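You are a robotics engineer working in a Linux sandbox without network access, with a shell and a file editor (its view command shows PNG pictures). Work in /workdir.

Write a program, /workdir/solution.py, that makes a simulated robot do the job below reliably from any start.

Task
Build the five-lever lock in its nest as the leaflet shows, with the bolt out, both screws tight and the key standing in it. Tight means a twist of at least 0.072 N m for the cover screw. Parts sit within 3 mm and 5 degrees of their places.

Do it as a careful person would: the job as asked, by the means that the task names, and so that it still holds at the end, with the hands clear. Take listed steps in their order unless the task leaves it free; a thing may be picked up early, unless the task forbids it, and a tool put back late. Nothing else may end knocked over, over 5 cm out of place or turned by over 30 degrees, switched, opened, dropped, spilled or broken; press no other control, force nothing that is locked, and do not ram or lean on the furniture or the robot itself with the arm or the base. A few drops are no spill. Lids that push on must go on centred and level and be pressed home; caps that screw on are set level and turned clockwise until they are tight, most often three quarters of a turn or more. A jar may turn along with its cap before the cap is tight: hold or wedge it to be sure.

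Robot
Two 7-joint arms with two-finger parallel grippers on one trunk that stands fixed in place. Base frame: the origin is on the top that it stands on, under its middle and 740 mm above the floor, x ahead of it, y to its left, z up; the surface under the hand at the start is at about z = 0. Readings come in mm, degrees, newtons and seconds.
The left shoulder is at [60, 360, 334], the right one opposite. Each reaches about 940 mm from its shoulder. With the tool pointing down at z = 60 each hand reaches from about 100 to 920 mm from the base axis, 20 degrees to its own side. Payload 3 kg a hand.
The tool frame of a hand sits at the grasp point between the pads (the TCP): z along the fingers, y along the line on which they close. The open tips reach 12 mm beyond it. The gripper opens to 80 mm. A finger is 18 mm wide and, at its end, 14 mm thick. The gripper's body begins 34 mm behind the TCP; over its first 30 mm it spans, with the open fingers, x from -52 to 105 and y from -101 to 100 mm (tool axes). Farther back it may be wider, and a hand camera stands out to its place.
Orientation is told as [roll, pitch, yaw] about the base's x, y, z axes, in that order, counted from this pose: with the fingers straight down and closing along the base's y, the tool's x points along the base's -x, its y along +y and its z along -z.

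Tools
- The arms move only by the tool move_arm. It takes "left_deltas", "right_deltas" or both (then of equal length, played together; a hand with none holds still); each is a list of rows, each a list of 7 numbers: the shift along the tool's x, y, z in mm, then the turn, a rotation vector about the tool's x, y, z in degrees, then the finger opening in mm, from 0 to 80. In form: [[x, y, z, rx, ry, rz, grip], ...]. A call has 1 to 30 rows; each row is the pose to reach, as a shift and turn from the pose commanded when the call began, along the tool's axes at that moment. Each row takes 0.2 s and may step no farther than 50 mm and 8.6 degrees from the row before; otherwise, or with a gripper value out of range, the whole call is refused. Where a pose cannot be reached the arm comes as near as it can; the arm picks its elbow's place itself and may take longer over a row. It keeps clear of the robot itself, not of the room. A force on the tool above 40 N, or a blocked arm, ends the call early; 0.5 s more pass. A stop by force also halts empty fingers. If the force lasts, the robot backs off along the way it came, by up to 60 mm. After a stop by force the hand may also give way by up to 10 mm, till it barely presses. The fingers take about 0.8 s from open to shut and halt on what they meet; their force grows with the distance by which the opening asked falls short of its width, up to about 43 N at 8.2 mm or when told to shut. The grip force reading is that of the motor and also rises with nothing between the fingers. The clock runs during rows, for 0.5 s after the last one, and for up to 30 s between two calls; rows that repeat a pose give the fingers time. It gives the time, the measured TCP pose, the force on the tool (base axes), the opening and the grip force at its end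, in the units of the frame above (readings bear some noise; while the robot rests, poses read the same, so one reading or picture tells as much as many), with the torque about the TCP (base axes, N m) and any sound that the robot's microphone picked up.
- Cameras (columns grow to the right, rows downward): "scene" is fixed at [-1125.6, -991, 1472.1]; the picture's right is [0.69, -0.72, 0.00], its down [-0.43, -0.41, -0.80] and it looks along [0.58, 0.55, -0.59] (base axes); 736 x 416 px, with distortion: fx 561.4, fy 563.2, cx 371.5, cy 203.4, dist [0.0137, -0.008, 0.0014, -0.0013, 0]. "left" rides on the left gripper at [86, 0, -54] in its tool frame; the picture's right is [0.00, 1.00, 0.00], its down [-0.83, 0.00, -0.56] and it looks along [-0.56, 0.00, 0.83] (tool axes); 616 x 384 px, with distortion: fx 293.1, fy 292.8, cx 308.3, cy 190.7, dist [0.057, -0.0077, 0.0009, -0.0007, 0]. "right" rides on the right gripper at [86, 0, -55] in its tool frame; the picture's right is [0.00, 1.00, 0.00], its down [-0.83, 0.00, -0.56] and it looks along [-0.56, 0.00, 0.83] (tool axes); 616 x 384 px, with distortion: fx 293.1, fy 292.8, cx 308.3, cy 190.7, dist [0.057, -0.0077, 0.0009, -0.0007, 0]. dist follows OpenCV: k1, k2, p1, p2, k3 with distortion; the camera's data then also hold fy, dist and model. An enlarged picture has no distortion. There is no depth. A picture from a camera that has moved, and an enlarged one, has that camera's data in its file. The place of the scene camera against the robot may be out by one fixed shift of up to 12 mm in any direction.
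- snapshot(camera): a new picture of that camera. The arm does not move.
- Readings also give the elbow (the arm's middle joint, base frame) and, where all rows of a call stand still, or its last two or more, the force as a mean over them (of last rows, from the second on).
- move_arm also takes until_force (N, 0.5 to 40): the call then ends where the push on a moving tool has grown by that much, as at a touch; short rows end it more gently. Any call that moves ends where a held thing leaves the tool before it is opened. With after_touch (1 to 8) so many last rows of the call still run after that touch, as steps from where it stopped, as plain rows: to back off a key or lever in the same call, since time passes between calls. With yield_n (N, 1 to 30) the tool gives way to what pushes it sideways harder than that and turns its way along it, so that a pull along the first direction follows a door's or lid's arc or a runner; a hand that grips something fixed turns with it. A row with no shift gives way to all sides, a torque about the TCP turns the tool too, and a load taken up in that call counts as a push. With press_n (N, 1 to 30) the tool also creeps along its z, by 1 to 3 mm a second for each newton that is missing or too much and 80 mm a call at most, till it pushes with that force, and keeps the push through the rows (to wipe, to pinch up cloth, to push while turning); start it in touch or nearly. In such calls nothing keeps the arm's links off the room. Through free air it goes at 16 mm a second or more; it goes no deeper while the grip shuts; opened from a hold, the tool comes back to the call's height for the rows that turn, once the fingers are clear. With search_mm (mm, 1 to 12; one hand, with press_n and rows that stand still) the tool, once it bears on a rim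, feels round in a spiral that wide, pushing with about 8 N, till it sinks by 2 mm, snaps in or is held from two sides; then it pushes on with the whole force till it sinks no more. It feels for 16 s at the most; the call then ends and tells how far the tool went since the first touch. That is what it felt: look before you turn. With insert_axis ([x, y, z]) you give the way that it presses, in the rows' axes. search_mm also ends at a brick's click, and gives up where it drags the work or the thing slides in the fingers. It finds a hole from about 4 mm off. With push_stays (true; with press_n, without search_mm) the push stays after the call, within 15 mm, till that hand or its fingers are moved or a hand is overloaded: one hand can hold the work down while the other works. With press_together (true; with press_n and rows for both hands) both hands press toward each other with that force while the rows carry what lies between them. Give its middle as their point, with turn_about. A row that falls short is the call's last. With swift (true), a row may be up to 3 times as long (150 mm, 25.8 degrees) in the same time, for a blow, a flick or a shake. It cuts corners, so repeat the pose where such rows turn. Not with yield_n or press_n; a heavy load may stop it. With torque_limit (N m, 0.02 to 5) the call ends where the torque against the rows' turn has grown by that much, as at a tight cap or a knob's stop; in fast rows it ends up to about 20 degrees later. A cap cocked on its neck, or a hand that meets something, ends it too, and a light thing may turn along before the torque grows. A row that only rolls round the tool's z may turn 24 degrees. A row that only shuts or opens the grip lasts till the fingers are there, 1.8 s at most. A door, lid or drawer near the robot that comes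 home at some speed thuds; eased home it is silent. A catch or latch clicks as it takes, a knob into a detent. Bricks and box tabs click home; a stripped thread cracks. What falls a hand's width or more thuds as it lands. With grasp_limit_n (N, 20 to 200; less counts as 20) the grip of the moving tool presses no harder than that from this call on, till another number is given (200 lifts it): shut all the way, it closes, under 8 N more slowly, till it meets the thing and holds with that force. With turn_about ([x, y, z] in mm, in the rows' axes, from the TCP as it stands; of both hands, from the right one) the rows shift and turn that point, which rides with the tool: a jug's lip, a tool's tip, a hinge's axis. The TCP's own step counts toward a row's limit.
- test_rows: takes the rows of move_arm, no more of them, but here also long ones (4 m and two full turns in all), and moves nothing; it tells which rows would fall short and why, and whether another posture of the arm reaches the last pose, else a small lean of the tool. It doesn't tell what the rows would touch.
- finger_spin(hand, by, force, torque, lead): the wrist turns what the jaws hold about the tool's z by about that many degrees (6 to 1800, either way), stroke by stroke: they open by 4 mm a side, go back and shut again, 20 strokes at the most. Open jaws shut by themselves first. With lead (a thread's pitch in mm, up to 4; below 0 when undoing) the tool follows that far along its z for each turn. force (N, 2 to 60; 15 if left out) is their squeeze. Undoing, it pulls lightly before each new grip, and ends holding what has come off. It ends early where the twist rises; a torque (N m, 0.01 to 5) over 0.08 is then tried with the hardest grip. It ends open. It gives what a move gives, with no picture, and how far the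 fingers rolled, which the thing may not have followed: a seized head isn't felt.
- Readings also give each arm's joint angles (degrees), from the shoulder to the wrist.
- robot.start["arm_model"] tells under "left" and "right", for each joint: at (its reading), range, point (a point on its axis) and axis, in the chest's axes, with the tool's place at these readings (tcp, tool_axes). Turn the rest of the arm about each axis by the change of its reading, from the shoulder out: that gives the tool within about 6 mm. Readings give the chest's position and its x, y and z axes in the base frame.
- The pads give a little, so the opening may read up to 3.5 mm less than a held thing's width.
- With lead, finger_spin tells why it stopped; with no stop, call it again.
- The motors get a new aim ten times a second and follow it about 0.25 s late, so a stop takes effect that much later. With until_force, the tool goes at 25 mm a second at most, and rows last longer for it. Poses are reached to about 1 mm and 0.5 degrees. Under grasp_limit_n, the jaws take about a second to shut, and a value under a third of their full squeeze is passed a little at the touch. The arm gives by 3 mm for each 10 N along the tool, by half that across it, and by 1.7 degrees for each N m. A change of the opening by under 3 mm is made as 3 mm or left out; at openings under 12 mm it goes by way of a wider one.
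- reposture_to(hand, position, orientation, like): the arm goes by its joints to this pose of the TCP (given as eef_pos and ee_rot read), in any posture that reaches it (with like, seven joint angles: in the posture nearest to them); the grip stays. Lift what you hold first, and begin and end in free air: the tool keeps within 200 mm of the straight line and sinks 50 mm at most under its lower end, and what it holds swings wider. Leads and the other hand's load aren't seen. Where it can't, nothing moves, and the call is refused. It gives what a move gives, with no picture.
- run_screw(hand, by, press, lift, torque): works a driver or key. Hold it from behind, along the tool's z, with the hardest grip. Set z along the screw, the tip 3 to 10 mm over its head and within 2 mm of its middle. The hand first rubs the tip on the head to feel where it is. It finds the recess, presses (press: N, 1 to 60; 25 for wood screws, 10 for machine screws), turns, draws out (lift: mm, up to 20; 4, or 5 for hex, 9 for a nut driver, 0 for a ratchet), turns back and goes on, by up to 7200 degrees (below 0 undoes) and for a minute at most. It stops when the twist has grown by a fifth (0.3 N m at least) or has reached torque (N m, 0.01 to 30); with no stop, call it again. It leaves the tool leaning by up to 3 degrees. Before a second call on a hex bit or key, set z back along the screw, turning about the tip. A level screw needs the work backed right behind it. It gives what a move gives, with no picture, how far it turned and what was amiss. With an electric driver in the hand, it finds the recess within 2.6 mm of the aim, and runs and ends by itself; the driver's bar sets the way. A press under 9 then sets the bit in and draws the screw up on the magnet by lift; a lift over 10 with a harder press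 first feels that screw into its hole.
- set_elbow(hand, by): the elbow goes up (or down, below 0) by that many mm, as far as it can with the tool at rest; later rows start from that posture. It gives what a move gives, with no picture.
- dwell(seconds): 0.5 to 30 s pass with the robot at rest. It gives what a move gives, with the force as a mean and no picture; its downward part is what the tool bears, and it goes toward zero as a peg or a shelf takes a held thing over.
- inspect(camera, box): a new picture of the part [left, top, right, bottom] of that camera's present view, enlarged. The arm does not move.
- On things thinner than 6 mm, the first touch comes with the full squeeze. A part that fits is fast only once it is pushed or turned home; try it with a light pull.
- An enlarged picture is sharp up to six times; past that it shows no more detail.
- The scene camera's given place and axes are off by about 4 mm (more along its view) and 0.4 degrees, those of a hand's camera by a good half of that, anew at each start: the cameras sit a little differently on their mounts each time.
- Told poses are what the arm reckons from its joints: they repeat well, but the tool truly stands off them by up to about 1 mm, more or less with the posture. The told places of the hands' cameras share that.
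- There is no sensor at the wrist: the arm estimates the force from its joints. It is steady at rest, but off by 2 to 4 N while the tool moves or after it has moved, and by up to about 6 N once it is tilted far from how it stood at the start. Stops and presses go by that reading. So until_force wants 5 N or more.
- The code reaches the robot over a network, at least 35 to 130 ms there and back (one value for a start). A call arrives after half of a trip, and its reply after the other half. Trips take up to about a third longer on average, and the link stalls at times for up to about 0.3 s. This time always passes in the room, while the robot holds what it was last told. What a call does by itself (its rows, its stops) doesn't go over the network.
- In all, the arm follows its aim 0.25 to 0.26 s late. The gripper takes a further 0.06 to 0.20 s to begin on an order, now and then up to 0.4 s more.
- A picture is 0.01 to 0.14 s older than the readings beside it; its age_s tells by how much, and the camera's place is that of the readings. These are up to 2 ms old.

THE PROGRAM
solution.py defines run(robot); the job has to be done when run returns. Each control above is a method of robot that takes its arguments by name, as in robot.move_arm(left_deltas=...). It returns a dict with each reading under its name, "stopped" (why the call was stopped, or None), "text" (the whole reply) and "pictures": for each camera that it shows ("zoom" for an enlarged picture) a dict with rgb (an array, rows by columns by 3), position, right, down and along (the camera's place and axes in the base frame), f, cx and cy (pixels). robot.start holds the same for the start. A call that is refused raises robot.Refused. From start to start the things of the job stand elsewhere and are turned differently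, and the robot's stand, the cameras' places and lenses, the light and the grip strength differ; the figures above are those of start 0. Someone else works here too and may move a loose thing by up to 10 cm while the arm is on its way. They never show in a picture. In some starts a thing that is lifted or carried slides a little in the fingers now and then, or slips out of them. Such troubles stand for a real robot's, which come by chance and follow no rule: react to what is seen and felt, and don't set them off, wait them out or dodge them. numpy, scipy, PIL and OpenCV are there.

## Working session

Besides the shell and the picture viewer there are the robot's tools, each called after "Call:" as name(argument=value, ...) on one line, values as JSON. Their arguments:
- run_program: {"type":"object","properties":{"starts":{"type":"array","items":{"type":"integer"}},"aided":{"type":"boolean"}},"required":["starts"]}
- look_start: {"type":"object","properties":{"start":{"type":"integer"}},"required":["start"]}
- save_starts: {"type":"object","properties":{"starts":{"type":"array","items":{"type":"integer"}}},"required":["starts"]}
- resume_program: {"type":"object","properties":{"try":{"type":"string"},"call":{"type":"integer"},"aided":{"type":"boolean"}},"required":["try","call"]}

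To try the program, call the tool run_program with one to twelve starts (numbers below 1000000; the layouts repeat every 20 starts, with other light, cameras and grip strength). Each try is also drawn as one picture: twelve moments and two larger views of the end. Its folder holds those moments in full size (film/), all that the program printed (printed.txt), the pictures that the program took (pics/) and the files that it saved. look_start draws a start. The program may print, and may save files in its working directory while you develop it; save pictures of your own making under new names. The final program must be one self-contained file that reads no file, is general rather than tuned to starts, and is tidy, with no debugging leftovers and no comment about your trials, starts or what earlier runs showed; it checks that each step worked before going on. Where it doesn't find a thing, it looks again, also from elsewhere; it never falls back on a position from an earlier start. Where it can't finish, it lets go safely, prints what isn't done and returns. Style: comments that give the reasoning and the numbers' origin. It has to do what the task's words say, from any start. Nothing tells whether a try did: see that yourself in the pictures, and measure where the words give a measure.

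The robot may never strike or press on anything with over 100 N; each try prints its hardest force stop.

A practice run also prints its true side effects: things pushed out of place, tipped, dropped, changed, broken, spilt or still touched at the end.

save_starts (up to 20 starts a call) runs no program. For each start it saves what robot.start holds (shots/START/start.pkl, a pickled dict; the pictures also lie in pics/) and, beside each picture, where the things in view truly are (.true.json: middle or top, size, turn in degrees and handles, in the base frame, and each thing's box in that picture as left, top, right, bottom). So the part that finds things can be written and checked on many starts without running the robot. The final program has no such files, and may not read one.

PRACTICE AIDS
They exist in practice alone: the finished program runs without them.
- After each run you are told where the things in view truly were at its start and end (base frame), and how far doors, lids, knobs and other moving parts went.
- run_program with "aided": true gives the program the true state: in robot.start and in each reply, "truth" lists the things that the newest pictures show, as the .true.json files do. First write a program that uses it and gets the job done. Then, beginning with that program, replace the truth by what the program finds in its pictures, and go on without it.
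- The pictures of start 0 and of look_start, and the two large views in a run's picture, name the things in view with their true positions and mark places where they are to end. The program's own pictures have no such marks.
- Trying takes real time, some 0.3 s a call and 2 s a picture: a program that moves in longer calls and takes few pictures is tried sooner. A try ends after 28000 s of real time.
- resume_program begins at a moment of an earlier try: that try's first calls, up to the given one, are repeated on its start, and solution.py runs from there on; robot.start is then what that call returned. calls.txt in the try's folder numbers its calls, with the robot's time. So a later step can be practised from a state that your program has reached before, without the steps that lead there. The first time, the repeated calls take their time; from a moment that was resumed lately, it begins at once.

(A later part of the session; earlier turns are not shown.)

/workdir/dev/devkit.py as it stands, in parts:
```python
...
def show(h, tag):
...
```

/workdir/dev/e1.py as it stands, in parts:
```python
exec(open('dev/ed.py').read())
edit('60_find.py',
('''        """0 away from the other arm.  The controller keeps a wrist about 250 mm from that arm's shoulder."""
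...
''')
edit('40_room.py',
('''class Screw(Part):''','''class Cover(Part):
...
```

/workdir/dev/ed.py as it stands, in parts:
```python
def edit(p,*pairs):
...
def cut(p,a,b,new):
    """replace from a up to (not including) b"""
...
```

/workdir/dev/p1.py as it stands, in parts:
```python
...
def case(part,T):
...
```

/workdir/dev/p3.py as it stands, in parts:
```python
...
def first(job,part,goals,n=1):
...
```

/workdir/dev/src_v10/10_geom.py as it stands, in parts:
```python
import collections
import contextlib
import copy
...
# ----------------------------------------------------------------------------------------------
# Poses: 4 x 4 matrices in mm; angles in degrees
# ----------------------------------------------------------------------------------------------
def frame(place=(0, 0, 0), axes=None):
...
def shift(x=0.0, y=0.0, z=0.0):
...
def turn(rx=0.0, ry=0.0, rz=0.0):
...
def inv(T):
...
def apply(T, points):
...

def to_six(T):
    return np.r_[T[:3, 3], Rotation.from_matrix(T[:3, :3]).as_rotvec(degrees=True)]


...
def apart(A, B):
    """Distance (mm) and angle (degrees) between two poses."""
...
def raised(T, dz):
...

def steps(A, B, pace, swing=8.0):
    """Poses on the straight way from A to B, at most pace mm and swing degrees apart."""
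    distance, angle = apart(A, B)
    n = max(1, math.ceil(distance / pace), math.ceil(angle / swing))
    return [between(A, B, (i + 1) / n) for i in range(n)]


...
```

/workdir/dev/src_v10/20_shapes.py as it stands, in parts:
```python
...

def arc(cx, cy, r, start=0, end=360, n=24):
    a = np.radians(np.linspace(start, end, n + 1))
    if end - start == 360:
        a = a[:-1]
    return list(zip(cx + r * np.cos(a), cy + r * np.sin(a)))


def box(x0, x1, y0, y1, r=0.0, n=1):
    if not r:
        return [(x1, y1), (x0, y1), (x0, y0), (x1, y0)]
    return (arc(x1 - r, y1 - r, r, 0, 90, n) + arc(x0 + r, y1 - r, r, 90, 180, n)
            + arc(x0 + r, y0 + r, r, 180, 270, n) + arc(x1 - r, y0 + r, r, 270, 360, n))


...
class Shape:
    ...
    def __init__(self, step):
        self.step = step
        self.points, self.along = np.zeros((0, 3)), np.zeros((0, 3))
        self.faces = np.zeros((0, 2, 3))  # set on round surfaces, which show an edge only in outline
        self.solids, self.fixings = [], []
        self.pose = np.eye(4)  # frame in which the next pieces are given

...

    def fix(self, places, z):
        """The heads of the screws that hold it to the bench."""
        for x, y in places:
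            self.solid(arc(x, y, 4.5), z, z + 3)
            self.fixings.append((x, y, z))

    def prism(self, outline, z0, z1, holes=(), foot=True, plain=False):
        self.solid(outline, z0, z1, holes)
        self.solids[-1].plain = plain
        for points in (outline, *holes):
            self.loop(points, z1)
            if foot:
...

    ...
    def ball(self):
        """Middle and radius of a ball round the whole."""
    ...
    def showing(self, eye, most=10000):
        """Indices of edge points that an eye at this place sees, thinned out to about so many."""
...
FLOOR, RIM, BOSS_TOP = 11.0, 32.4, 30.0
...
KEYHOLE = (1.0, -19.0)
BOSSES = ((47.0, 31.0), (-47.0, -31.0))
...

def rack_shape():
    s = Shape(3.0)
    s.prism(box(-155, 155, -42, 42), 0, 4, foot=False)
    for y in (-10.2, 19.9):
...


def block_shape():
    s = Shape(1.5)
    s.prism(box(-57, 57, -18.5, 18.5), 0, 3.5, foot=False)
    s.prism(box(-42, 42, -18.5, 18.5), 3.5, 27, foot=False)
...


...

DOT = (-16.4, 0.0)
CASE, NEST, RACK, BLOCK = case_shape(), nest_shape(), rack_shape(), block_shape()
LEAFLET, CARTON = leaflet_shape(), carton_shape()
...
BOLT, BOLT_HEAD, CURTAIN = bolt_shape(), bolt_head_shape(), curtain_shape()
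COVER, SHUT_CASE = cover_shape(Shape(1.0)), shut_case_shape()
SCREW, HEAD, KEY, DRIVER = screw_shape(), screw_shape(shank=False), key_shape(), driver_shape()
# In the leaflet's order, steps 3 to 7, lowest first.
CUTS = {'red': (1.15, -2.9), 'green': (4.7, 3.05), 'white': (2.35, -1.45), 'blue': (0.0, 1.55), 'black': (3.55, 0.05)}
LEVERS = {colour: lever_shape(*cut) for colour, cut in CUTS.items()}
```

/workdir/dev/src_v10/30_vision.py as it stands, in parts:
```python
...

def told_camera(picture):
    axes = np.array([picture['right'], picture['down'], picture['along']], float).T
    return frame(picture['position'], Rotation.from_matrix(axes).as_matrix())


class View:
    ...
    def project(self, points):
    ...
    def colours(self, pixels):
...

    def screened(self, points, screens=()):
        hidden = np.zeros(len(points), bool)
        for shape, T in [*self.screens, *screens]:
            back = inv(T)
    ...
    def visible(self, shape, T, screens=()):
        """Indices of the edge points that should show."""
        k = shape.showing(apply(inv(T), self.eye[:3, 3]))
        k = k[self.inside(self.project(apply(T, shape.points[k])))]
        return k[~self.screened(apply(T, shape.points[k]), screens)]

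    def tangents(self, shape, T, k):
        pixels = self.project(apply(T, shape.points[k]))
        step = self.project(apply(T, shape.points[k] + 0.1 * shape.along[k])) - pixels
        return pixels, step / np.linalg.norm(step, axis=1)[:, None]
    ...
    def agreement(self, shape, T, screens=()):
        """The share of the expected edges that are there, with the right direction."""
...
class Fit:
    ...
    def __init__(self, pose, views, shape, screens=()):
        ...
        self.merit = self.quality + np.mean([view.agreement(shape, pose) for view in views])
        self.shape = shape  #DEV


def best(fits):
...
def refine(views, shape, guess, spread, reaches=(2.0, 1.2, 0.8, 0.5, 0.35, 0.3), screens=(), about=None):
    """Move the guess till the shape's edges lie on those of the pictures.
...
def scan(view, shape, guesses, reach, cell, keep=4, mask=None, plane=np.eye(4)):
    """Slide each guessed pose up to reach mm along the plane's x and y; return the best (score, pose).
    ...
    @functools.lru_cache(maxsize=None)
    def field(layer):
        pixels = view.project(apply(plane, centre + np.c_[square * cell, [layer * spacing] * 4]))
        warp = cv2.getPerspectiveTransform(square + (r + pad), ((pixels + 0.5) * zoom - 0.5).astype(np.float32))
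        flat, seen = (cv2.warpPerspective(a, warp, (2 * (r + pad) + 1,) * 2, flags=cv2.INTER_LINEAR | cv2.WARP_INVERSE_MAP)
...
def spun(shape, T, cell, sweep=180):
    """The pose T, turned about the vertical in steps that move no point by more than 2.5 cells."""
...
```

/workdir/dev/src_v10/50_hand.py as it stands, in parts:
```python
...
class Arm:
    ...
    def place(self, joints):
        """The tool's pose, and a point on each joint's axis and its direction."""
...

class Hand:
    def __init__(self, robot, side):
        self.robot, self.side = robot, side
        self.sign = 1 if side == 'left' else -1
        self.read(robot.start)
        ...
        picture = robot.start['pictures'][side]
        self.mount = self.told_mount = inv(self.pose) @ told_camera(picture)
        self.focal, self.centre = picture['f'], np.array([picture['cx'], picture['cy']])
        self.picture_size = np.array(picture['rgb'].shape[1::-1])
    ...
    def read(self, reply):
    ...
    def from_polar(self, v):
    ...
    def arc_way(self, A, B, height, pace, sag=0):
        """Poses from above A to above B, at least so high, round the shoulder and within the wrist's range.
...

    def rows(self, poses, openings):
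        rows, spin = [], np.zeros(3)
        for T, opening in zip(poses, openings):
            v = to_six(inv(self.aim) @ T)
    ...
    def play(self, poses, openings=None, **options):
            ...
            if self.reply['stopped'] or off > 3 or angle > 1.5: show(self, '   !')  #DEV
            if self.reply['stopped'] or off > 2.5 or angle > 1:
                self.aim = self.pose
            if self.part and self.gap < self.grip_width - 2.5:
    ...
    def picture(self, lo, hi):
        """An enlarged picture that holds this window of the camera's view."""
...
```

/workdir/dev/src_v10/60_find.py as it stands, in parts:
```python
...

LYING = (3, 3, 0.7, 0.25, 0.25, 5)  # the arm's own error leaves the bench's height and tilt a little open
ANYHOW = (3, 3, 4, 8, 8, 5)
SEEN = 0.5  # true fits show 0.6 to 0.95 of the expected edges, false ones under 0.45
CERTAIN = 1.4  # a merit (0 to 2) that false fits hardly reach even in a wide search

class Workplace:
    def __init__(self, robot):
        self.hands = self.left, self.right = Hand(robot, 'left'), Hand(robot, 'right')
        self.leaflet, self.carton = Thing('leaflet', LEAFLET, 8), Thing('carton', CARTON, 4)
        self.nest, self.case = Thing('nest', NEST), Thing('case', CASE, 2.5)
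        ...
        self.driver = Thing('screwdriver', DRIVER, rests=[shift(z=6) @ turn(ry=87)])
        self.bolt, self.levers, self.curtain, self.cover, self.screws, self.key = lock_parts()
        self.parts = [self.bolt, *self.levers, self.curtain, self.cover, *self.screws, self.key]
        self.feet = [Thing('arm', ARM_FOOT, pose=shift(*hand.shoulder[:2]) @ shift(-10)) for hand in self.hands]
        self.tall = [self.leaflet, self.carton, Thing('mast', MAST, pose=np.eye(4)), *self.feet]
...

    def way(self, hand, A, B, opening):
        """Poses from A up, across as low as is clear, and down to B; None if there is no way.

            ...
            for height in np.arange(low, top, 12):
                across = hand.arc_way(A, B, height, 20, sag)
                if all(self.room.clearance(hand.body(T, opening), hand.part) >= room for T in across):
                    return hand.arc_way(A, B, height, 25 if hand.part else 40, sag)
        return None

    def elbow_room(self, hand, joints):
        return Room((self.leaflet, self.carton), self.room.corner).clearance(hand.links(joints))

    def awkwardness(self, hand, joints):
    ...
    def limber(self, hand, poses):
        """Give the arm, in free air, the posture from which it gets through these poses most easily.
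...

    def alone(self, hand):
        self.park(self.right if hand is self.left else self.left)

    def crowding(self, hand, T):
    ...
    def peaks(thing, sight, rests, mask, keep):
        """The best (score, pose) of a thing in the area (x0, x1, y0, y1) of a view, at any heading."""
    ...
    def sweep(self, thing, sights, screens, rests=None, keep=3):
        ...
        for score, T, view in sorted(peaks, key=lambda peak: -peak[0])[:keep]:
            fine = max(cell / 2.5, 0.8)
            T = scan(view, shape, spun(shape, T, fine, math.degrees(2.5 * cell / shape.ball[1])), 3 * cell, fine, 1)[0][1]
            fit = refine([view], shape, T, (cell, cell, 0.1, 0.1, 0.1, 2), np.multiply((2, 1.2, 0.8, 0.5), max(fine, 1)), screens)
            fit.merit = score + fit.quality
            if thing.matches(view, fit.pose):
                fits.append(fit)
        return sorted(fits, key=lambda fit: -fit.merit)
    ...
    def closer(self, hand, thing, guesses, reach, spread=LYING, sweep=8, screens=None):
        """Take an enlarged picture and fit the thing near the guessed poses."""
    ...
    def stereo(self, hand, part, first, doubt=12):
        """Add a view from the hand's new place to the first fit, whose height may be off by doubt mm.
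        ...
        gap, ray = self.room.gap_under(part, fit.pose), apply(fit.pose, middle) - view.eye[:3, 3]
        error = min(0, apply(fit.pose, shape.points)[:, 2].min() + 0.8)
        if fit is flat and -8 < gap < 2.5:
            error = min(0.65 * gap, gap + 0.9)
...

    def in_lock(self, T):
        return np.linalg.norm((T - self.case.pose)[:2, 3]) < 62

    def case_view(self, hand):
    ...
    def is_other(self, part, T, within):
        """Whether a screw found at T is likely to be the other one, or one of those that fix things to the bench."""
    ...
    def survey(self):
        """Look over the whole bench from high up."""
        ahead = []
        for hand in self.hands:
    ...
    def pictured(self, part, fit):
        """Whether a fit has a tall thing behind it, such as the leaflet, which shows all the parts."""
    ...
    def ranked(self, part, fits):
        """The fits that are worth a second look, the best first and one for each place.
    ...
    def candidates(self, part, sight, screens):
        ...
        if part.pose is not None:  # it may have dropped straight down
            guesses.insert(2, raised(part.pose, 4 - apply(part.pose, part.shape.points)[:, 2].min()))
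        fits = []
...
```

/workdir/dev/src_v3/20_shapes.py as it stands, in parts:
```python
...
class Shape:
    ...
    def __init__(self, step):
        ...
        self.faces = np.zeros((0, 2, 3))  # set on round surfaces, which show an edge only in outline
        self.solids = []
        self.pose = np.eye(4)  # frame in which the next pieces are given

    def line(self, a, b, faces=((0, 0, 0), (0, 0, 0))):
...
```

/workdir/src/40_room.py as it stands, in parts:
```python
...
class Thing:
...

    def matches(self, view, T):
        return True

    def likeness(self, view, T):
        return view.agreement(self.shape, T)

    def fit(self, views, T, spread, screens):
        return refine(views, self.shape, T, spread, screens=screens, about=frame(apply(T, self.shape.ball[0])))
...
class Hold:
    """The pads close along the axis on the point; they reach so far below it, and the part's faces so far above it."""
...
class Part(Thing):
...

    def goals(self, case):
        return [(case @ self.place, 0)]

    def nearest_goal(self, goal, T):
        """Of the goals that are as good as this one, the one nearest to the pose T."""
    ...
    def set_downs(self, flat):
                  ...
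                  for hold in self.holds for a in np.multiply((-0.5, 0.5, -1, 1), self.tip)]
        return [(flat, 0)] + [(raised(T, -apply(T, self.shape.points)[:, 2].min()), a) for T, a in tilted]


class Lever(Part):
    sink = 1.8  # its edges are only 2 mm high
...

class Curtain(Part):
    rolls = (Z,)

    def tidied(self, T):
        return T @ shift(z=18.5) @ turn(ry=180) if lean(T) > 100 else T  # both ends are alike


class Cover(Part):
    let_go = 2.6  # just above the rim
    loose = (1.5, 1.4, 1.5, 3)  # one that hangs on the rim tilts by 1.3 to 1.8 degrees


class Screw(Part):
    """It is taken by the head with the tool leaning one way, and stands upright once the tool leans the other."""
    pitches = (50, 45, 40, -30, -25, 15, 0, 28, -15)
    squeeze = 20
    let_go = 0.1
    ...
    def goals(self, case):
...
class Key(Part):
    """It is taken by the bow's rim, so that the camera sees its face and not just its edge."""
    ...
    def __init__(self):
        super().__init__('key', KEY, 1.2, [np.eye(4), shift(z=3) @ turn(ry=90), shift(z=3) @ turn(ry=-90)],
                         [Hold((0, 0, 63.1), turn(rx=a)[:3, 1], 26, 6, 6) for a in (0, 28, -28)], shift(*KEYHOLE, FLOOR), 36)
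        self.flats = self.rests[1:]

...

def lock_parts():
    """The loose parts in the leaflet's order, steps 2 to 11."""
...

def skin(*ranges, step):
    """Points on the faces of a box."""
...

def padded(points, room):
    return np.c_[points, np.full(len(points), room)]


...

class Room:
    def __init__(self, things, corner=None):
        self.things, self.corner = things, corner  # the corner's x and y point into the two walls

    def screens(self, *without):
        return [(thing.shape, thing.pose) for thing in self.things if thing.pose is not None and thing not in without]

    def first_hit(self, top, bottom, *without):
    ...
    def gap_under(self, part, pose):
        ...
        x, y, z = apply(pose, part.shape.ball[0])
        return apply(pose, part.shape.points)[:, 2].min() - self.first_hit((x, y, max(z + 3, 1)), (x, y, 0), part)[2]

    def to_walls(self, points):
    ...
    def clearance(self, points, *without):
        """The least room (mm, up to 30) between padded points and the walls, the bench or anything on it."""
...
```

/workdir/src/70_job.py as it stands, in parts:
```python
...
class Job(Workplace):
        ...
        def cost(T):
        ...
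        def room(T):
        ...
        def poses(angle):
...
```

```bash
cd /workdir; grep -n "" src/*.py | awk -F: '{l=$0; sub(/^[^:]*:[^:]*:/,"",l); if (length(l)>120 && l !~ /#DEV/) {f=$1; sub(/src\//,"",f); print substr(f,1,2) ":" $2 ":" l}}'
```

```text
20:120:                faces = [((z1 - z0) * np.cos(b), (z1 - z0) * np.sin(b), r0 - r1) for b in (a - np.pi / n, a + np.pi / n)]
30:59:            for pixel in self.project(apply(T, shape.points[shape.showing(apply(inv(T), self.eye[:3, 3]))])).astype(int).tolist():
30:114:        across, along = (np.linalg.norm(self.colours((found + step)[None]) - self.colours((found - step)[None]), axis=2)[0]
30:199:        flat, seen = (cv2.warpPerspective(a, warp, (2 * (r + pad) + 1,) * 2, flags=cv2.INTER_LINEAR | cv2.WARP_INVERSE_MAP)
30:221:            peaks.append((math.sqrt(max(top, 0) / full), plane @ shift((u - r) * cell, (v - r) * cell) @ inv(plane) @ T))
40:100:        holds = [Hold((-47, 0, 1), Y, 24, 2.8, 1), Hold((-32, -belly / 2, 1), Y, 24 + belly, 2.8, 1), Hold((-23, 0, 1), X, 62, 2.8, 1)]
40:150:        holds += [Hold((0, y, -3.7), turn(ry=13)[:3, 2], 16.9, 4, 1.5, 0, 90 if abs(y) < 3 else 10) for y in (0, -2, 2, -5.5, 5.5)]
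40:202:                         [Hold((0, 0, 63.1), turn(rx=a)[:3, 1], 26, 6, 6) for a in (0, 28, -28)], shift(*KEYHOLE, FLOOR), 36)
40:215:                [Hold((-39.35, 0, 12), X, 35.3, 5.5, 6), Hold((-53.5, 0, 12), Y, 26, 5.5, 6), Hold((-29, 0, 12), Y, 26, 5.5, 6),
40:221:    holds += [Hold((1.3 * side, -2.1, 12.5), turn(rz=15 * side)[:3, 1], 19.7, 6, 6) for side in (-1, 1)]  # level once it has toppled
40:251:    body = np.r_[skin((-24, 24), (-102, 102), (-100, -34), step=8), skin((-52.5, -30), (-16, 16), (-80, -45), step=8), camera]
40:299:        return math.inf if self.corner is None else -(apply(inv(self.corner), points[:, :3])[:, :2] + points[:, 3:]).max()
50:93:        return np.array([bearing, math.hypot(dx, dy), T[2, 3], (self.sign * (yaw - bearing) + 225) % 360 - 225, pitch, roll])
50:139:        return [self.from_polar(a + (b - a) * t - np.eye(6)[1] * sag * math.sin(math.pi * t)) for t in np.linspace(0, 1, n + 1)]
60:36:            return min(35, *(self.room.to_walls(hand.body(T, opening)) for T in hand.arc_way(A, B, low, 60, sag))) - sag / 3
60:58:        """The joints' track through these poses and its awkwardness, after a change of posture at the first if that pays."""
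60:99:            n = 8 if self.limber(hand, poses) else 4  # a few rows at a time: the controller also swerves from the other arm
60:117:            if all(self.room.clearance(hand.body(hand.arm.place(q)[0], hand.opening)) > 22 and self.elbow_room(hand, q) > 0 for q in swing):
60:168:            if cost < math.inf and all(self.room.clearance(hand.body(P, 80)) > 15 for P in poses) and self.reaches(hand, poses, 80):
60:194:            T = scan(view, shape, spun(shape, T, fine, math.degrees(2.5 * cell / shape.ball[1])), 3 * cell, fine, 1)[0][1]
60:195:            fit = refine([view], shape, T, (cell, cell, 0.1, 0.1, 0.1, 2), np.multiply((2, 1.2, 0.8, 0.5), max(fine, 1)), screens)
60:227:        guesses = [shift(*(ray * dz / ray[2])) @ first.pose for dz in sorted(np.arange(-doubt, doubt + 0.1, 0.75), key=abs)]
60:262:            under = best(other.fit(fit.views, T, (2, 2, 0.5, 0.2, 0.2, 3), screens) for T in [other.pose] + [T for _, T in peaks])
60:285:        fit = best(refine(views, shape, T, (1, 1, 0.4, 0.1, 0.1, 0.2), (1.2, 0.8, 0.5, 0.35, 0.3), screens) for T in guesses)
60:309:        others += [apply(thing.pose, P) for thing in self.room.things if thing.pose is not None for P in thing.shape.fixings]
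60:319:            ahead.append((hand.picture((0, 0), hand.picture_size), (380, 760, *sorted((-50 * hand.sign, 600 * hand.sign)))))
60:359:            fits = [self.closer(hand, self.key, [self.block.pose @ turn(rz=a) @ shift(25.5, 2, 3)], 6, (2, 2, 1, 2, 2, 3), 5) for a in (0, 180)]
60:386:        return [shift(*(ray * (z - apply(U, part.shape.points)[:, 2].min()) / ray[2])) @ U for U in poses for z in (4, 26)]
60:400:        fits = [fit for fit in fits if fit and fit.quality > 0.35 and not self.is_other(part, fit.pose, 5) and not self.pictured(part, fit)]
60:403:            u, v = view.project(apply(fit.pose, part.shape.points[view.visible(part.shape, fit.pose)])).round().astype(int).T
60:451:                fits = self.ranked(part, [*fits, self.closer(hand, part, poses, 7, ANYHOW, 180 if part in self.screws else 6, tall)])
60:458:        fits = self.ranked(part, [self.stereo(hand, part, fit, 30) for fit in fits[:3] if fit.credit > 0.7 * fits[0].credit])
70:29:            if room > 0 and part.shape.distance(apply(inv(part.pose) @ high, hand_skin(round(opening))[:, :3])).min() < 0.2:
70:59:        steps_aside = (45 * ahead, 40 * aside, -40 * aside, -35 * ahead, 20 * ahead + 30 * aside, 20 * ahead - 30 * aside, 30 * Z)
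70:70:        for (rank, hold), sign, (order, pitch) in itertools.product(enumerate(part.holds), (1, -1), enumerate(part.pitches)):
70:94:                    if abs(P[2, 1]) < 0.5 and (leaning < 62 and not plan.hold.skew if self.in_lock(goal) else leaning < 78):
70:95:                        extra += hand.strain(P) + abs(hand.polar(P)[3] - hand.polar(G)[3]) / 200 + max(0, leaning - 50) / 10
70:215:        slides = (refine([view], shape, T, (2, 0.5, 0.1 + 0.7 * part.doubt, 2, 5, 2), screens=screens, about=about) for _, T in peaks)
70:216:        slid = best(slid for slid in slides if abs(apply(inv(about) @ slid.pose, hold.point)[1]) < 2.5) or fit  # between the pads
70:231:        sides = [T for T in sides if hand.strain(T) < math.inf and self.room.clearance(hand.body(T, hand.gap), part) > 5]
70:270:        """The tool's pose that brings the part, as it sits in the fingers now, to the goal, or None; the hand goes over it."""
70:300:        for a, b in ((0, 0), (1.5, 0), (-1.5, 0), (3, 0), (-3, 0), (0.7, 1.2), (0.7, -1.2), (-0.7, 1.2), (-0.7, -1.2), (4.5, 0), (-4.5, 0)):
70:340:        """Level shifts (cost, angle, step) along which the part can slide; the cost is that of taking it on to a goal."""
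70:371:            for hand, yaw, aside in itertools.product(self.hands, np.arange(0, 360, 7.5 if pitch else 30), (0, -7, 7, -46, 46, -51, 51)):
70:379:        """For each stroke, touch down with the tool at T, press so many mm deeper (1.5 make 5 N) and shift by that much."""
70:413:        options += [(cost, angle, step * (1 + 5 / np.linalg.norm(step)), angle) for cost, angle, step in ways if part in self.screws]
70:417:                if all(self.room.clearance(hand.body(U, opening), part) > 1 and self.crowding(hand, U) < 10 for U in track):
70:418:                    if self.reaches(hand, [self.hover(part, T), T, shift(*step) @ T, shift(*(step + 120 * Z)) @ T], opening):
70:463:        """Get the hands empty and clear after a mishap.  A load goes back to where it was taken, or else straight down."""
70:554:            poses = [tool_pose(apply(self.case.pose @ screw.hole, (0, 0, 13.6)), yaw=yaw - a) for a in np.linspace(0, swing, 6)]
70:582:                likeness = cv2.matchTemplate(self.recess(view, screw), first[12:-12, 12:-12], cv2.TM_CCOEFF_NORMED).max()
70:631:                self.room.things = [thing for thing in self.room.things if thing not in (*self.levers, self.curtain, part)]
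```

```bash
cd /workdir; python3 - <<'EOF'
exec(open('dev/ed.py').read())
edit('10_geom.py',
("import collections\n", '''"""Build the five-lever lock in its nest, in the leaflet's order.

The steps are: bolt (thrown out), the red, green, white, blue and black levers, curtain, cover, two
screws, key.  Each part is found by fitting an edge model to pictures of the hand cameras, is measured
again in the fingers, and is looked at once more in its place.  Whatever slips, is moved or lies out
of reach is searched for, and shifted till it can be grasped.  The leaflet asks for no tool, and the
fingers alone give the screws more than the twist that is asked, so the screwdriver stays where it is.

Lengths are in mm, angles in degrees, forces in N.  Costs are pure numbers that only rank choices;
a difference of 1 is a mild preference.
"""

import collections
'''),
("# Poses: 4 x 4 matrices in mm; angles in degrees", "# Poses, as 4 x 4 matrices"),
('''def to_six(T):
''','''def to_six(T):
    """A pose as its shift and its rotation vector, which is how the arm's rows take it."""
'''),
('''def steps(A, B, pace, swing=8.0):
    """Poses on the straight way from A to B, at most pace mm and swing degrees apart."""
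''','''def steps(A, B, pace, swing=8.0):
    """Poses on the straight way from A to B, at most pace mm and swing degrees apart (a row may turn by 8.6)."""
'''))

edit('20_shapes.py',
("""                faces = [((z1 - z0) * np.cos(b), (z1 - z0) * np.sin(b), r0 - r1) for b in (a - np.pi / n, a + np.pi / n)]
""","""                sides = a - np.pi / n, a + np.pi / n
                faces = [((z1 - z0) * np.cos(b), (z1 - z0) * np.sin(b), r0 - r1) for b in sides]
"""),
('''def arc(cx, cy, r, start=0, end=360, n=24):
''','''def arc(cx, cy, r, start=0, end=360, n=24):
    """Points along an arc, or round a whole circle."""
'''),
('''def box(x0, x1, y0, y1, r=0.0, n=1):
''','''def box(x0, x1, y0, y1, r=0.0, n=1):
    """A rectangle; its corners are rounded with radius r in n pieces."""
'''),
('''    def prism(self, outline, z0, z1, holes=(), foot=True, plain=False):
''','''    def prism(self, outline, z0, z1, holes=(), foot=True, plain=False):
        """A solid with its edges; without foot, the lower ones are left out, since they hardly show."""
'''),
('''        self.solids, self.fixings = [], []
''','''        self.solids = []
        self.fixings = []  # where screws hold it to the bench; these must not be taken for the lock's
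'''),
('''    def fix(self, places, z):
        """The heads of the screws that hold it to the bench."""
''','''    def fix(self, places, z):
        """Add the heads of the screws that hold it to the bench."""
'''),
('''def rack_shape():
''','''def rack_shape():
    """The levers come on its two rails."""
'''),
('''def block_shape():
''','''def block_shape():
    """The key comes standing in it."""
'''),
('''DOT = (-16.4, 0.0)
''','''DOT = (-16.4, 0.0)  # the middle of a lever's coloured dot
'''),
('''# In the leaflet's order, steps 3 to 7, lowest first.
''','''# Each lever's belly and gate, in the leaflet's order (steps 3 to 7), lowest first.
'''))

edit('30_vision.py',
("""            for pixel in self.project(apply(T, shape.points[shape.showing(apply(inv(T), self.eye[:3, 3]))])).astype(int).tolist():
""","""            k = shape.showing(apply(inv(T), self.eye[:3, 3]))
            for pixel in self.project(apply(T, shape.points[k])).astype(int).tolist():
"""),
("""        across, along = (np.linalg.norm(self.colours((found + step)[None]) - self.colours((found - step)[None]), axis=2)[0]
                         for step in (normal, tangent))
""","""        both = np.array([normal, tangent])
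        across, along = np.linalg.norm(self.colours(found + both) - self.colours(found - both), axis=2)
"""),
("""        flat, seen = (cv2.warpPerspective(a, warp, (2 * (r + pad) + 1,) * 2, flags=cv2.INTER_LINEAR | cv2.WARP_INVERSE_MAP)
                      for a in (image, mask))
""","""        size, flags = (2 * (r + pad) + 1,) * 2, cv2.INTER_LINEAR | cv2.WARP_INVERSE_MAP
        flat, seen = (cv2.warpPerspective(a, warp, size, flags=flags) for a in (image, mask))
"""),
("""            peaks.append((math.sqrt(max(top, 0) / full), plane @ shift((u - r) * cell, (v - r) * cell) @ inv(plane) @ T))
""","""            slid = plane @ shift((u - r) * cell, (v - r) * cell) @ inv(plane) @ T
            peaks.append((math.sqrt(max(top, 0) / full), slid))
"""),
('''def told_camera(picture):
''','''def told_camera(picture):
    """The camera's pose as the robot tells it, with x to the right, y down and z along the view."""
'''),
('''    def screened(self, points, screens=()):
''','''    def screened(self, points, screens=()):
        """Which of these points the fingers or the screens hide."""
'''),
('''    def tangents(self, shape, T, k):
''','''    def tangents(self, shape, T, k):
        """The pixels of the edge points k, and their edges' directions in the picture."""
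'''),
('''        self.shape = shape  #DEV
''','''        self.credit = self.merit  # a wide search lowers this where the edges may be those of other things
        self.shape = shape  #DEV
'''),
('''    def field(layer):
''','''    def field(layer):
        """Cosine and sine of the doubled edge direction in this plane, fading where there is only grain."""
'''))

edit('40_room.py',
("""        holds = [Hold((-47, 0, 1), Y, 24, 2.8, 1), Hold((-32, -belly / 2, 1), Y, 24 + belly, 2.8, 1), Hold((-23, 0, 1), X, 62, 2.8, 1)]
""","""        holds = [Hold((-47, 0, 1), Y, 24, 2.8, 1),  # across its free end
                 Hold((-32, -belly / 2, 1), Y, 24 + belly, 2.8, 1),  # across its belly
                 Hold((-23, 0, 1), X, 62, 2.8, 1)]  # end to end
"""),
("""        holds += [Hold((0, y, -3.7), turn(ry=13)[:3, 2], 16.9, 4, 1.5, 0, 90 if abs(y) < 3 else 10) for y in (0, -2, 2, -5.5, 5.5)]
""","""        holds += [Hold((0, y, -3.7), turn(ry=13)[:3, 2], 16.9, 4, 1.5, steepest=90 if abs(y) < 3 else 10)
                  for y in (0, -2, 2, -5.5, 5.5)]
"""),
("""        super().__init__('key', KEY, 1.2, [np.eye(4), shift(z=3) @ turn(ry=90), shift(z=3) @ turn(ry=-90)],
                         [Hold((0, 0, 63.1), turn(rx=a)[:3, 1], 26, 6, 6) for a in (0, 28, -28)], shift(*KEYHOLE, FLOOR), 36)
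""","""        rests = [np.eye(4), shift(z=3) @ turn(ry=90), shift(z=3) @ turn(ry=-90)]
        holds = [Hold((0, 0, 63.1), turn(rx=a)[:3, 1], 26, 6, 6) for a in (0, 28, -28)]
        super().__init__('key', KEY, 1.2, rests, holds, shift(*KEYHOLE, FLOOR), 36)  # the escutcheon is 33 mm up
"""),
("""    body = np.r_[skin((-24, 24), (-102, 102), (-100, -34), step=8), skin((-52.5, -30), (-16, 16), (-80, -45), step=8), camera]
""","""    housing = skin((-24, 24), (-102, 102), (-100, -34), step=8)
    body = np.r_[housing, skin((-52.5, -30), (-16, 16), (-80, -45), step=8), camera]
"""),
("""        return math.inf if self.corner is None else -(apply(inv(self.corner), points[:, :3])[:, :2] + points[:, 3:]).max()
""","""        if self.corner is None:
            return math.inf
        return -(apply(inv(self.corner), points[:, :3])[:, :2] + points[:, 3:]).max()
"""),
('''    def matches(self, view, T):
        return True

    def likeness(self, view, T):
        return view.agreement(self.shape, T)
''','''    def matches(self, view, T):
        """Whether what fits its shape at T is this thing, rather than another of that shape."""
        return True

    def likeness(self, view, T):
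        return view.agreement(self.shape, T)
'''),
('''    def goals(self, case):
        return [(case @ self.place, 0)]
''','''    def goals(self, case):
        """The poses to bring it to, each with a cost."""
        return [(case @ self.place, 0)]
'''),
('''def padded(points, room):
''','''def padded(points, room):
    """Points with a fourth column: the room that each should keep round it."""
'''),
('''class Room:
''','''class Room:
    """The bench, the two walls beside it, and the things whose poses are known."""

'''),
('''    def screens(self, *without):
''','''    def screens(self, *without):
        """The (shape, pose) of all things but these."""
'''))
cut('40_room.py','def lock_parts():','def skin(','''class Bolt(Part):
    """It is taken by the heavy head; where that lies too near the robot, the stump will do."""

    def __init__(self):
        rests = [np.eye(4), shift(z=13) @ turn(rx=90), shift(z=13) @ turn(rx=-90)]
        # On the head, the tips stay 6.5 mm up, clear of the tail and of the nest's brackets.
        holds = [Hold((-39.35, 0, 12), X, 35.3, 5.5, 6), *(Hold((x, 0, 12), Y, 26, 5.5, 6) for x in (-53.5, -29)),
                 *(Hold((4.2, 0, 10), axis, 4, 5.5, 5) for axis in (X, Y))]
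        # Thrown out, it has the pivot in the far end of its slot.
        super().__init__('bolt', BOLT, 2.0, rests, holds, shift(-14.9, 12, FLOOR), 23.5)


''')
s=open('src/40_room.py').read()
i=s.index('class Bolt(Part)'); j=s.index('def skin(')
bolt=s[i:j]; s=s[:i]+s[j:]
s=s.replace('class Lever(Part):',bolt+'class Lever(Part):')
open('src/40_room.py','w').write(s)
edit('40_room.py',
('''class Curtain(Part):
    rolls = (Z,)
''','''class Curtain(Part):
    rolls = (Z,)

    def __init__(self):
        toppled = [shift(z=7.5) @ turn(ry=90) @ turn(rz=a) for a in (-15, 195, 90, -90)]
        holds = [Hold((0, 0, 12.5), X, 15, 6, 6), Hold((0, -1.95, 12.5), Y, 18.9, 6, 6)]
        # These are level once it has toppled.
        holds += [Hold((1.3 * side, -2.1, 12.5), turn(rz=15 * side)[:3, 1], 19.7, 6, 6) for side in (-1, 1)]
        holds += [Hold((0, -2, 9.25), Z, 18.5, 6, 6)]
        super().__init__('curtain', CURTAIN, 1.0, [np.eye(4), *toppled], holds, shift(*KEYHOLE, FLOOR), 5)
'''),
('''class Cover(Part):
    let_go = 2.6  # just above the rim
    loose = (1.5, 1.4, 1.5, 3)  # one that hangs on the rim tilts by 1.3 to 1.8 degrees
''','''class Cover(Part):
    """It is taken by the escutcheon round the keyhole, so that the fingers stay clear of the case's rim."""
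    let_go = 2.6  # just above the rim
    loose = (1.5, 1.4, 1.5, 3)  # one that hangs on the rim tilts by 1.3 to 1.8 degrees

    def __init__(self):
        holds = [Hold((1, -23, 9), X, 16.8, 5.4, 5.3), Hold((1, -23, 9), Y, 24.9, 5.4, 5.3)]
        super().__init__('cover', COVER, 2.5, [np.eye(4)], holds, shift(z=BOSS_TOP), 6)
'''))

edit('50_hand.py',
("""        return np.array([bearing, math.hypot(dx, dy), T[2, 3], (self.sign * (yaw - bearing) + 225) % 360 - 225, pitch, roll])
""","""        twist = (self.sign * (yaw - bearing) + 225) % 360 - 225  # round the middle of that joint's range
        return np.array([bearing, math.hypot(dx, dy), T[2, 3], twist, pitch, roll])
"""),
("""        return [self.from_polar(a + (b - a) * t - np.eye(6)[1] * sag * math.sin(math.pi * t)) for t in np.linspace(0, 1, n + 1)]
""","""        inward = -sag * np.eye(6)[1]
        return [self.from_polar(a + (b - a) * t + inward * math.sin(math.pi * t)) for t in np.linspace(0, 1, n + 1)]
"""),
('''    def rows(self, poses, openings):
''','''    def rows(self, poses, openings):
        """The argument of move_arm for these poses in the base frame."""
'''),
('''            if self.reply['stopped'] or off > 2.5 or angle > 1:
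''','''            if self.reply['stopped'] or off > 2.5 or angle > 1:  # beyond the arm's usual 1 mm and 0.5 degrees
'''),
('''class Hand:
''','''class Hand:
    """An arm with its gripper and its camera."""

'''),
('''        self.mount = self.told_mount = inv(self.pose) @ told_camera(picture)
''','''        self.mount = self.told_mount = inv(self.pose) @ told_camera(picture)  # the camera in the tool's frame
'''))

edit('60_find.py',
("""        self.bolt, self.levers, self.curtain, self.cover, self.screws, self.key = lock_parts()
        self.parts = [self.bolt, *self.levers, self.curtain, self.cover, *self.screws, self.key]
""","""        self.bolt, self.curtain, self.cover, self.key = Bolt(), Curtain(), Cover(), Key()
        self.levers = [Lever(colour, level) for level, colour in enumerate(LEVERS)]
        self.screws = [Screw('%s screw' % which, boss) for which, boss in zip(('first', 'second'), BOSSES)]
        self.parts = [self.bolt, *self.levers, self.curtain, self.cover, *self.screws, self.key]  # steps 2 to 11
"""),
("""LYING = (3, 3, 0.7, 0.25, 0.25, 5)  # the arm's""","""# How far a guessed pose is likely to be off, along and about x, y and z.
LYING = (3, 3, 0.7, 0.25, 0.25, 5)  # the arm's"""),
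("""ANYHOW = (3, 3, 4, 8, 8, 5)
""","""ANYHOW = (3, 3, 4, 8, 8, 5)  # it may lean on something

"""),
('''class Workplace:
''','''class Workplace:
    """Both hands, and what is known about the things round them."""

'''),
("""            return min(35, *(self.room.to_walls(hand.body(T, opening)) for T in hand.arc_way(A, B, low, 60, sag))) - sag / 3
""","""            poses = hand.arc_way(A, B, low, 60, sag)
            return min(35, *(self.room.to_walls(hand.body(T, opening)) for T in poses)) - sag / 3
"""),
('''        """The joints' track through these poses and its awkwardness, after a change of posture at the first if that pays."""
''','''        """The least awkwardness through these poses, and the joints' track; it may begin with a new posture."""
'''),
("""            n = 8 if self.limber(hand, poses) else 4  # a few rows at a time: the controller also swerves from the other arm
""","""            # A few rows at a time, since the controller also swerves from the other arm.
            n = 8 if self.limber(hand, poses) else 4
"""),
("""            if all(self.room.clearance(hand.body(hand.arm.place(q)[0], hand.opening)) > 22 and self.elbow_room(hand, q) > 0 for q in swing):
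""","""            if (self.has_room(hand, [hand.arm.place(q)[0] for q in swing], hand.opening, 22)
                    and all(self.elbow_room(hand, q) > 0 for q in swing)):
"""),
("""    def way(self, hand, A, B, opening):
""",'''    def has_room(self, hand, poses, opening, room, *without):
        """Whether the hand keeps this much room at all these poses."""
        return all(self.room.clearance(hand.body(T, opening), *without) > room for T in poses)

    def way(self, hand, A, B, opening):
'''),
("""                across = hand.arc_way(A, B, height, 20, sag)
                if all(self.room.clearance(hand.body(T, opening), hand.part) >= room for T in across):
""","""                if self.has_room(hand, hand.arc_way(A, B, height, 20, sag), opening, room, hand.part):
"""),
("""            if cost < math.inf and all(self.room.clearance(hand.body(P, 80)) > 15 for P in poses) and self.reaches(hand, poses, 80):
""","""            if cost < math.inf and self.has_room(hand, poses, 80, 15) and self.reaches(hand, poses, 80):
"""),
("""            fine = max(cell / 2.5, 0.8)
            T = scan(view, shape, spun(shape, T, fine, math.degrees(2.5 * cell / shape.ball[1])), 3 * cell, fine, 1)[0][1]
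            fit = refine([view], shape, T, (cell, cell, 0.1, 0.1, 0.1, 2), np.multiply((2, 1.2, 0.8, 0.5), max(fine, 1)), screens)
""","""            fine = max(cell / 2.5, 0.8)
            turned = spun(shape, T, fine, math.degrees(2.5 * cell / shape.ball[1]))
            T = scan(view, shape, turned, 3 * cell, fine, 1)[0][1]
            reaches = np.multiply((2, 1.2, 0.8, 0.5), max(fine, 1))
            fit = refine([view], shape, T, (cell, cell, 0.1, 0.1, 0.1, 2), reaches, screens)
"""),
("""        guesses = [shift(*(ray * dz / ray[2])) @ first.pose for dz in sorted(np.arange(-doubt, doubt + 0.1, 0.75), key=abs)]
""","""        heights = sorted(np.arange(-doubt, doubt + 0.1, 0.75), key=abs)
        guesses = [shift(*(ray * dz / ray[2])) @ first.pose for dz in heights]
"""),
("""            under = best(other.fit(fit.views, T, (2, 2, 0.5, 0.2, 0.2, 3), screens) for T in [other.pose] + [T for _, T in peaks])
""","""            guesses = [other.pose] + [T for _, T in peaks]
            under = best(other.fit(fit.views, T, (2, 2, 0.5, 0.2, 0.2, 3), screens) for T in guesses)
"""),
("""        fit = best(refine(views, shape, T, (1, 1, 0.4, 0.1, 0.1, 0.2), (1.2, 0.8, 0.5, 0.35, 0.3), screens) for T in guesses)
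""","""        fit = best(refine(views, shape, T, (1, 1, 0.4, 0.1, 0.1, 0.2), (1.2, 0.8, 0.5, 0.35, 0.3), screens)
                   for T in guesses)
"""),
("""        others += [apply(thing.pose, P) for thing in self.room.things if thing.pose is not None for P in thing.shape.fixings]
""","""        others += [apply(pose, P) for shape, pose in self.room.screens() for P in shape.fixings]
"""),
("""            ahead.append((hand.picture((0, 0), hand.picture_size), (380, 760, *sorted((-50 * hand.sign, 600 * hand.sign)))))
""","""            area = 380, 760, *sorted((-50 * hand.sign, 600 * hand.sign))
            ahead.append((hand.picture((0, 0), hand.picture_size), area))
"""),
("""            fits = [self.closer(hand, self.key, [self.block.pose @ turn(rz=a) @ shift(25.5, 2, 3)], 6, (2, 2, 1, 2, 2, 3), 5) for a in (0, 180)]
            if best(fits).quality > SEEN:
                self.key.pose, self.key.sure = best(fits).pose, True
""","""            ends = [self.block.pose @ turn(rz=a) @ shift(25.5, 2, 3) for a in (0, 180)]
            fit = best(self.closer(hand, self.key, [T], 6, (2, 2, 1, 2, 2, 3), 5) for T in ends)
            if fit.quality > SEEN:
                self.key.pose, self.key.sure = fit.pose, True
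"""),
("""        return [shift(*(ray * (z - apply(U, part.shape.points)[:, 2].min()) / ray[2])) @ U for U in poses for z in (4, 26)]
""","""        return [shift(*(ray * (z - part.bottom(U)) / ray[2])) @ U for U in poses for z in (4, 26)]
"""),
("""        fits = [fit for fit in fits if fit and fit.quality > 0.35 and not self.is_other(part, fit.pose, 5) and not self.pictured(part, fit)]
""","""        fits = [fit for fit in fits if fit and fit.quality > 0.35
                and not self.is_other(part, fit.pose, 5) and not self.pictured(part, fit)]
"""),
("""            u, v = view.project(apply(fit.pose, part.shape.points[view.visible(part.shape, fit.pose)])).round().astype(int).T
""","""            edges = apply(fit.pose, part.shape.points[view.visible(part.shape, fit.pose)])
            u, v = view.project(edges).round().astype(int).T
"""),
("""                fits = self.ranked(part, [*fits, self.closer(hand, part, poses, 7, ANYHOW, 180 if part in self.screws else 6, tall)])
""","""                enlarged = self.closer(hand, part, poses, 7, ANYHOW, 180 if part in self.screws else 6, tall)
                fits = self.ranked(part, [*fits, enlarged])
"""),
("""        fits = self.ranked(part, [self.stereo(hand, part, fit, 30) for fit in fits[:3] if fit.credit > 0.7 * fits[0].credit])
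""","""        likely = [fit for fit in fits[:3] if fit.credit > 0.7 * fits[0].credit]
        fits = self.ranked(part, [self.stereo(hand, part, fit, 30) for fit in likely])
"""),
("""        error = min(0, apply(fit.pose, shape.points)[:, 2].min() + 0.8)
""","""        error = min(0, part.bottom(fit.pose) + 0.8)
"""),
("""raised(part.pose, 4 - apply(part.pose, part.shape.points)[:, 2].min())""","""raised(part.pose, 4 - part.bottom(part.pose))"""),
('''    def in_lock(self, T):
        return np.linalg.norm((T - self.case.pose)[:2, 3]) < 62
''','''    def in_lock(self, T):
        return np.linalg.norm((T - self.case.pose)[:2, 3]) < 62  # the bosses stand 56 mm from its middle
'''),
('''    def elbow_room(self, hand, joints):
''','''    def elbow_room(self, hand, joints):
        """The room round the forearm; only the walls and the tall things come up to it."""
'''),
('''    def alone(self, hand):
''','''    def alone(self, hand):
        """Take the other hand out of this one's way."""
'''),
('''        """Look over the whole bench from high up."""
''','''        """Look over the whole bench from high up.  A part that doesn't show is searched for when its turn comes."""
'''))
edit('40_room.py',
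('''    def matches(self, view, T):
        """Whether what fits''','''    def bottom(self, T):
        """The height of its lowest point at the pose T."""
        return apply(T, self.shape.points)[:, 2].min()

    def top(self):
        return apply(self.pose, self.shape.points)[:, 2].max()

    def matches(self, view, T):
        """Whether what fits'''),
("raised(T, -apply(T, self.shape.points)[:, 2].min())","raised(T, -self.bottom(T))"),
("return apply(pose, part.shape.points)[:, 2].min() - self.first_hit","return part.bottom(pose) - self.first_hit"))
EOF
grep -n "screw 1\|screw 2\|'screw\|lock_parts\|\.name" dev/devkit.py dev/d[3-6].py dev/v.py dev/fake.py | cut -c1-200
```

```text
dev/devkit.py:43:def skipped(part): return ONLY is not None and not any(w in part.name for w in ONLY)
dev/devkit.py:50:    n = next((n for w, n in DROPS.items() if w in part.name), 0)
dev/devkit.py:52:    if _drops[part.name] >= n or not job.in_lock(plan.goal): return
dev/devkit.py:63:    _drops[part.name] += 1
dev/devkit.py:67:    log('  PRACTICE DROP', part.name, to_six(inv(job.case.pose) @ part.pose))
dev/devkit.py:70:    raise Trouble('practice drop of the %s' % part.name)
dev/devkit.py:78:    word = {'bolt': 'deadbolt', 'cover': 'lock cover', 'key': 'lever key', 'curtain': 'keyhole curtain'}.get(part.name)
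dev/devkit.py:79:    word = word or ('cover screw' if 'screw' in part.name else part.name.replace(' ', '-dot '))
dev/devkit.py:84:    name = keep_all(sight[0], 'round ' + part.name, [], screens)
dev/devkit.py:100:        log('  FINDER', 'ok' if off < 8 else 'FAILED', part.name, '%.1f' % off, 'truth', *truth, 'cpu %.0f' % (time.process_time() - t0))
dev/d3.py:6:    if self.case.pose[1,3]<-40: ONLY=['cover','screw']
dev/d4.py:18:    log('  PRACTICE DROP', part.name, on, to_six(inv(L[on].pose if on else plan.goal) @ part.pose))
dev/d4.py:21:    raise Trouble('practice drop of the %s' % part.name)
dev/d5.py:1:TRIES=14; TIGHTEN=False; ONLY=['cover','screw']
dev/fake.py:22:        elif 'screwdriver' in name: job.driver.pose=T@turn(rz=180)@shift(-102)@job.driver.rests[0]
dev/fake.py:27:    part=next(p for p in job.parts if p.name==name)
```

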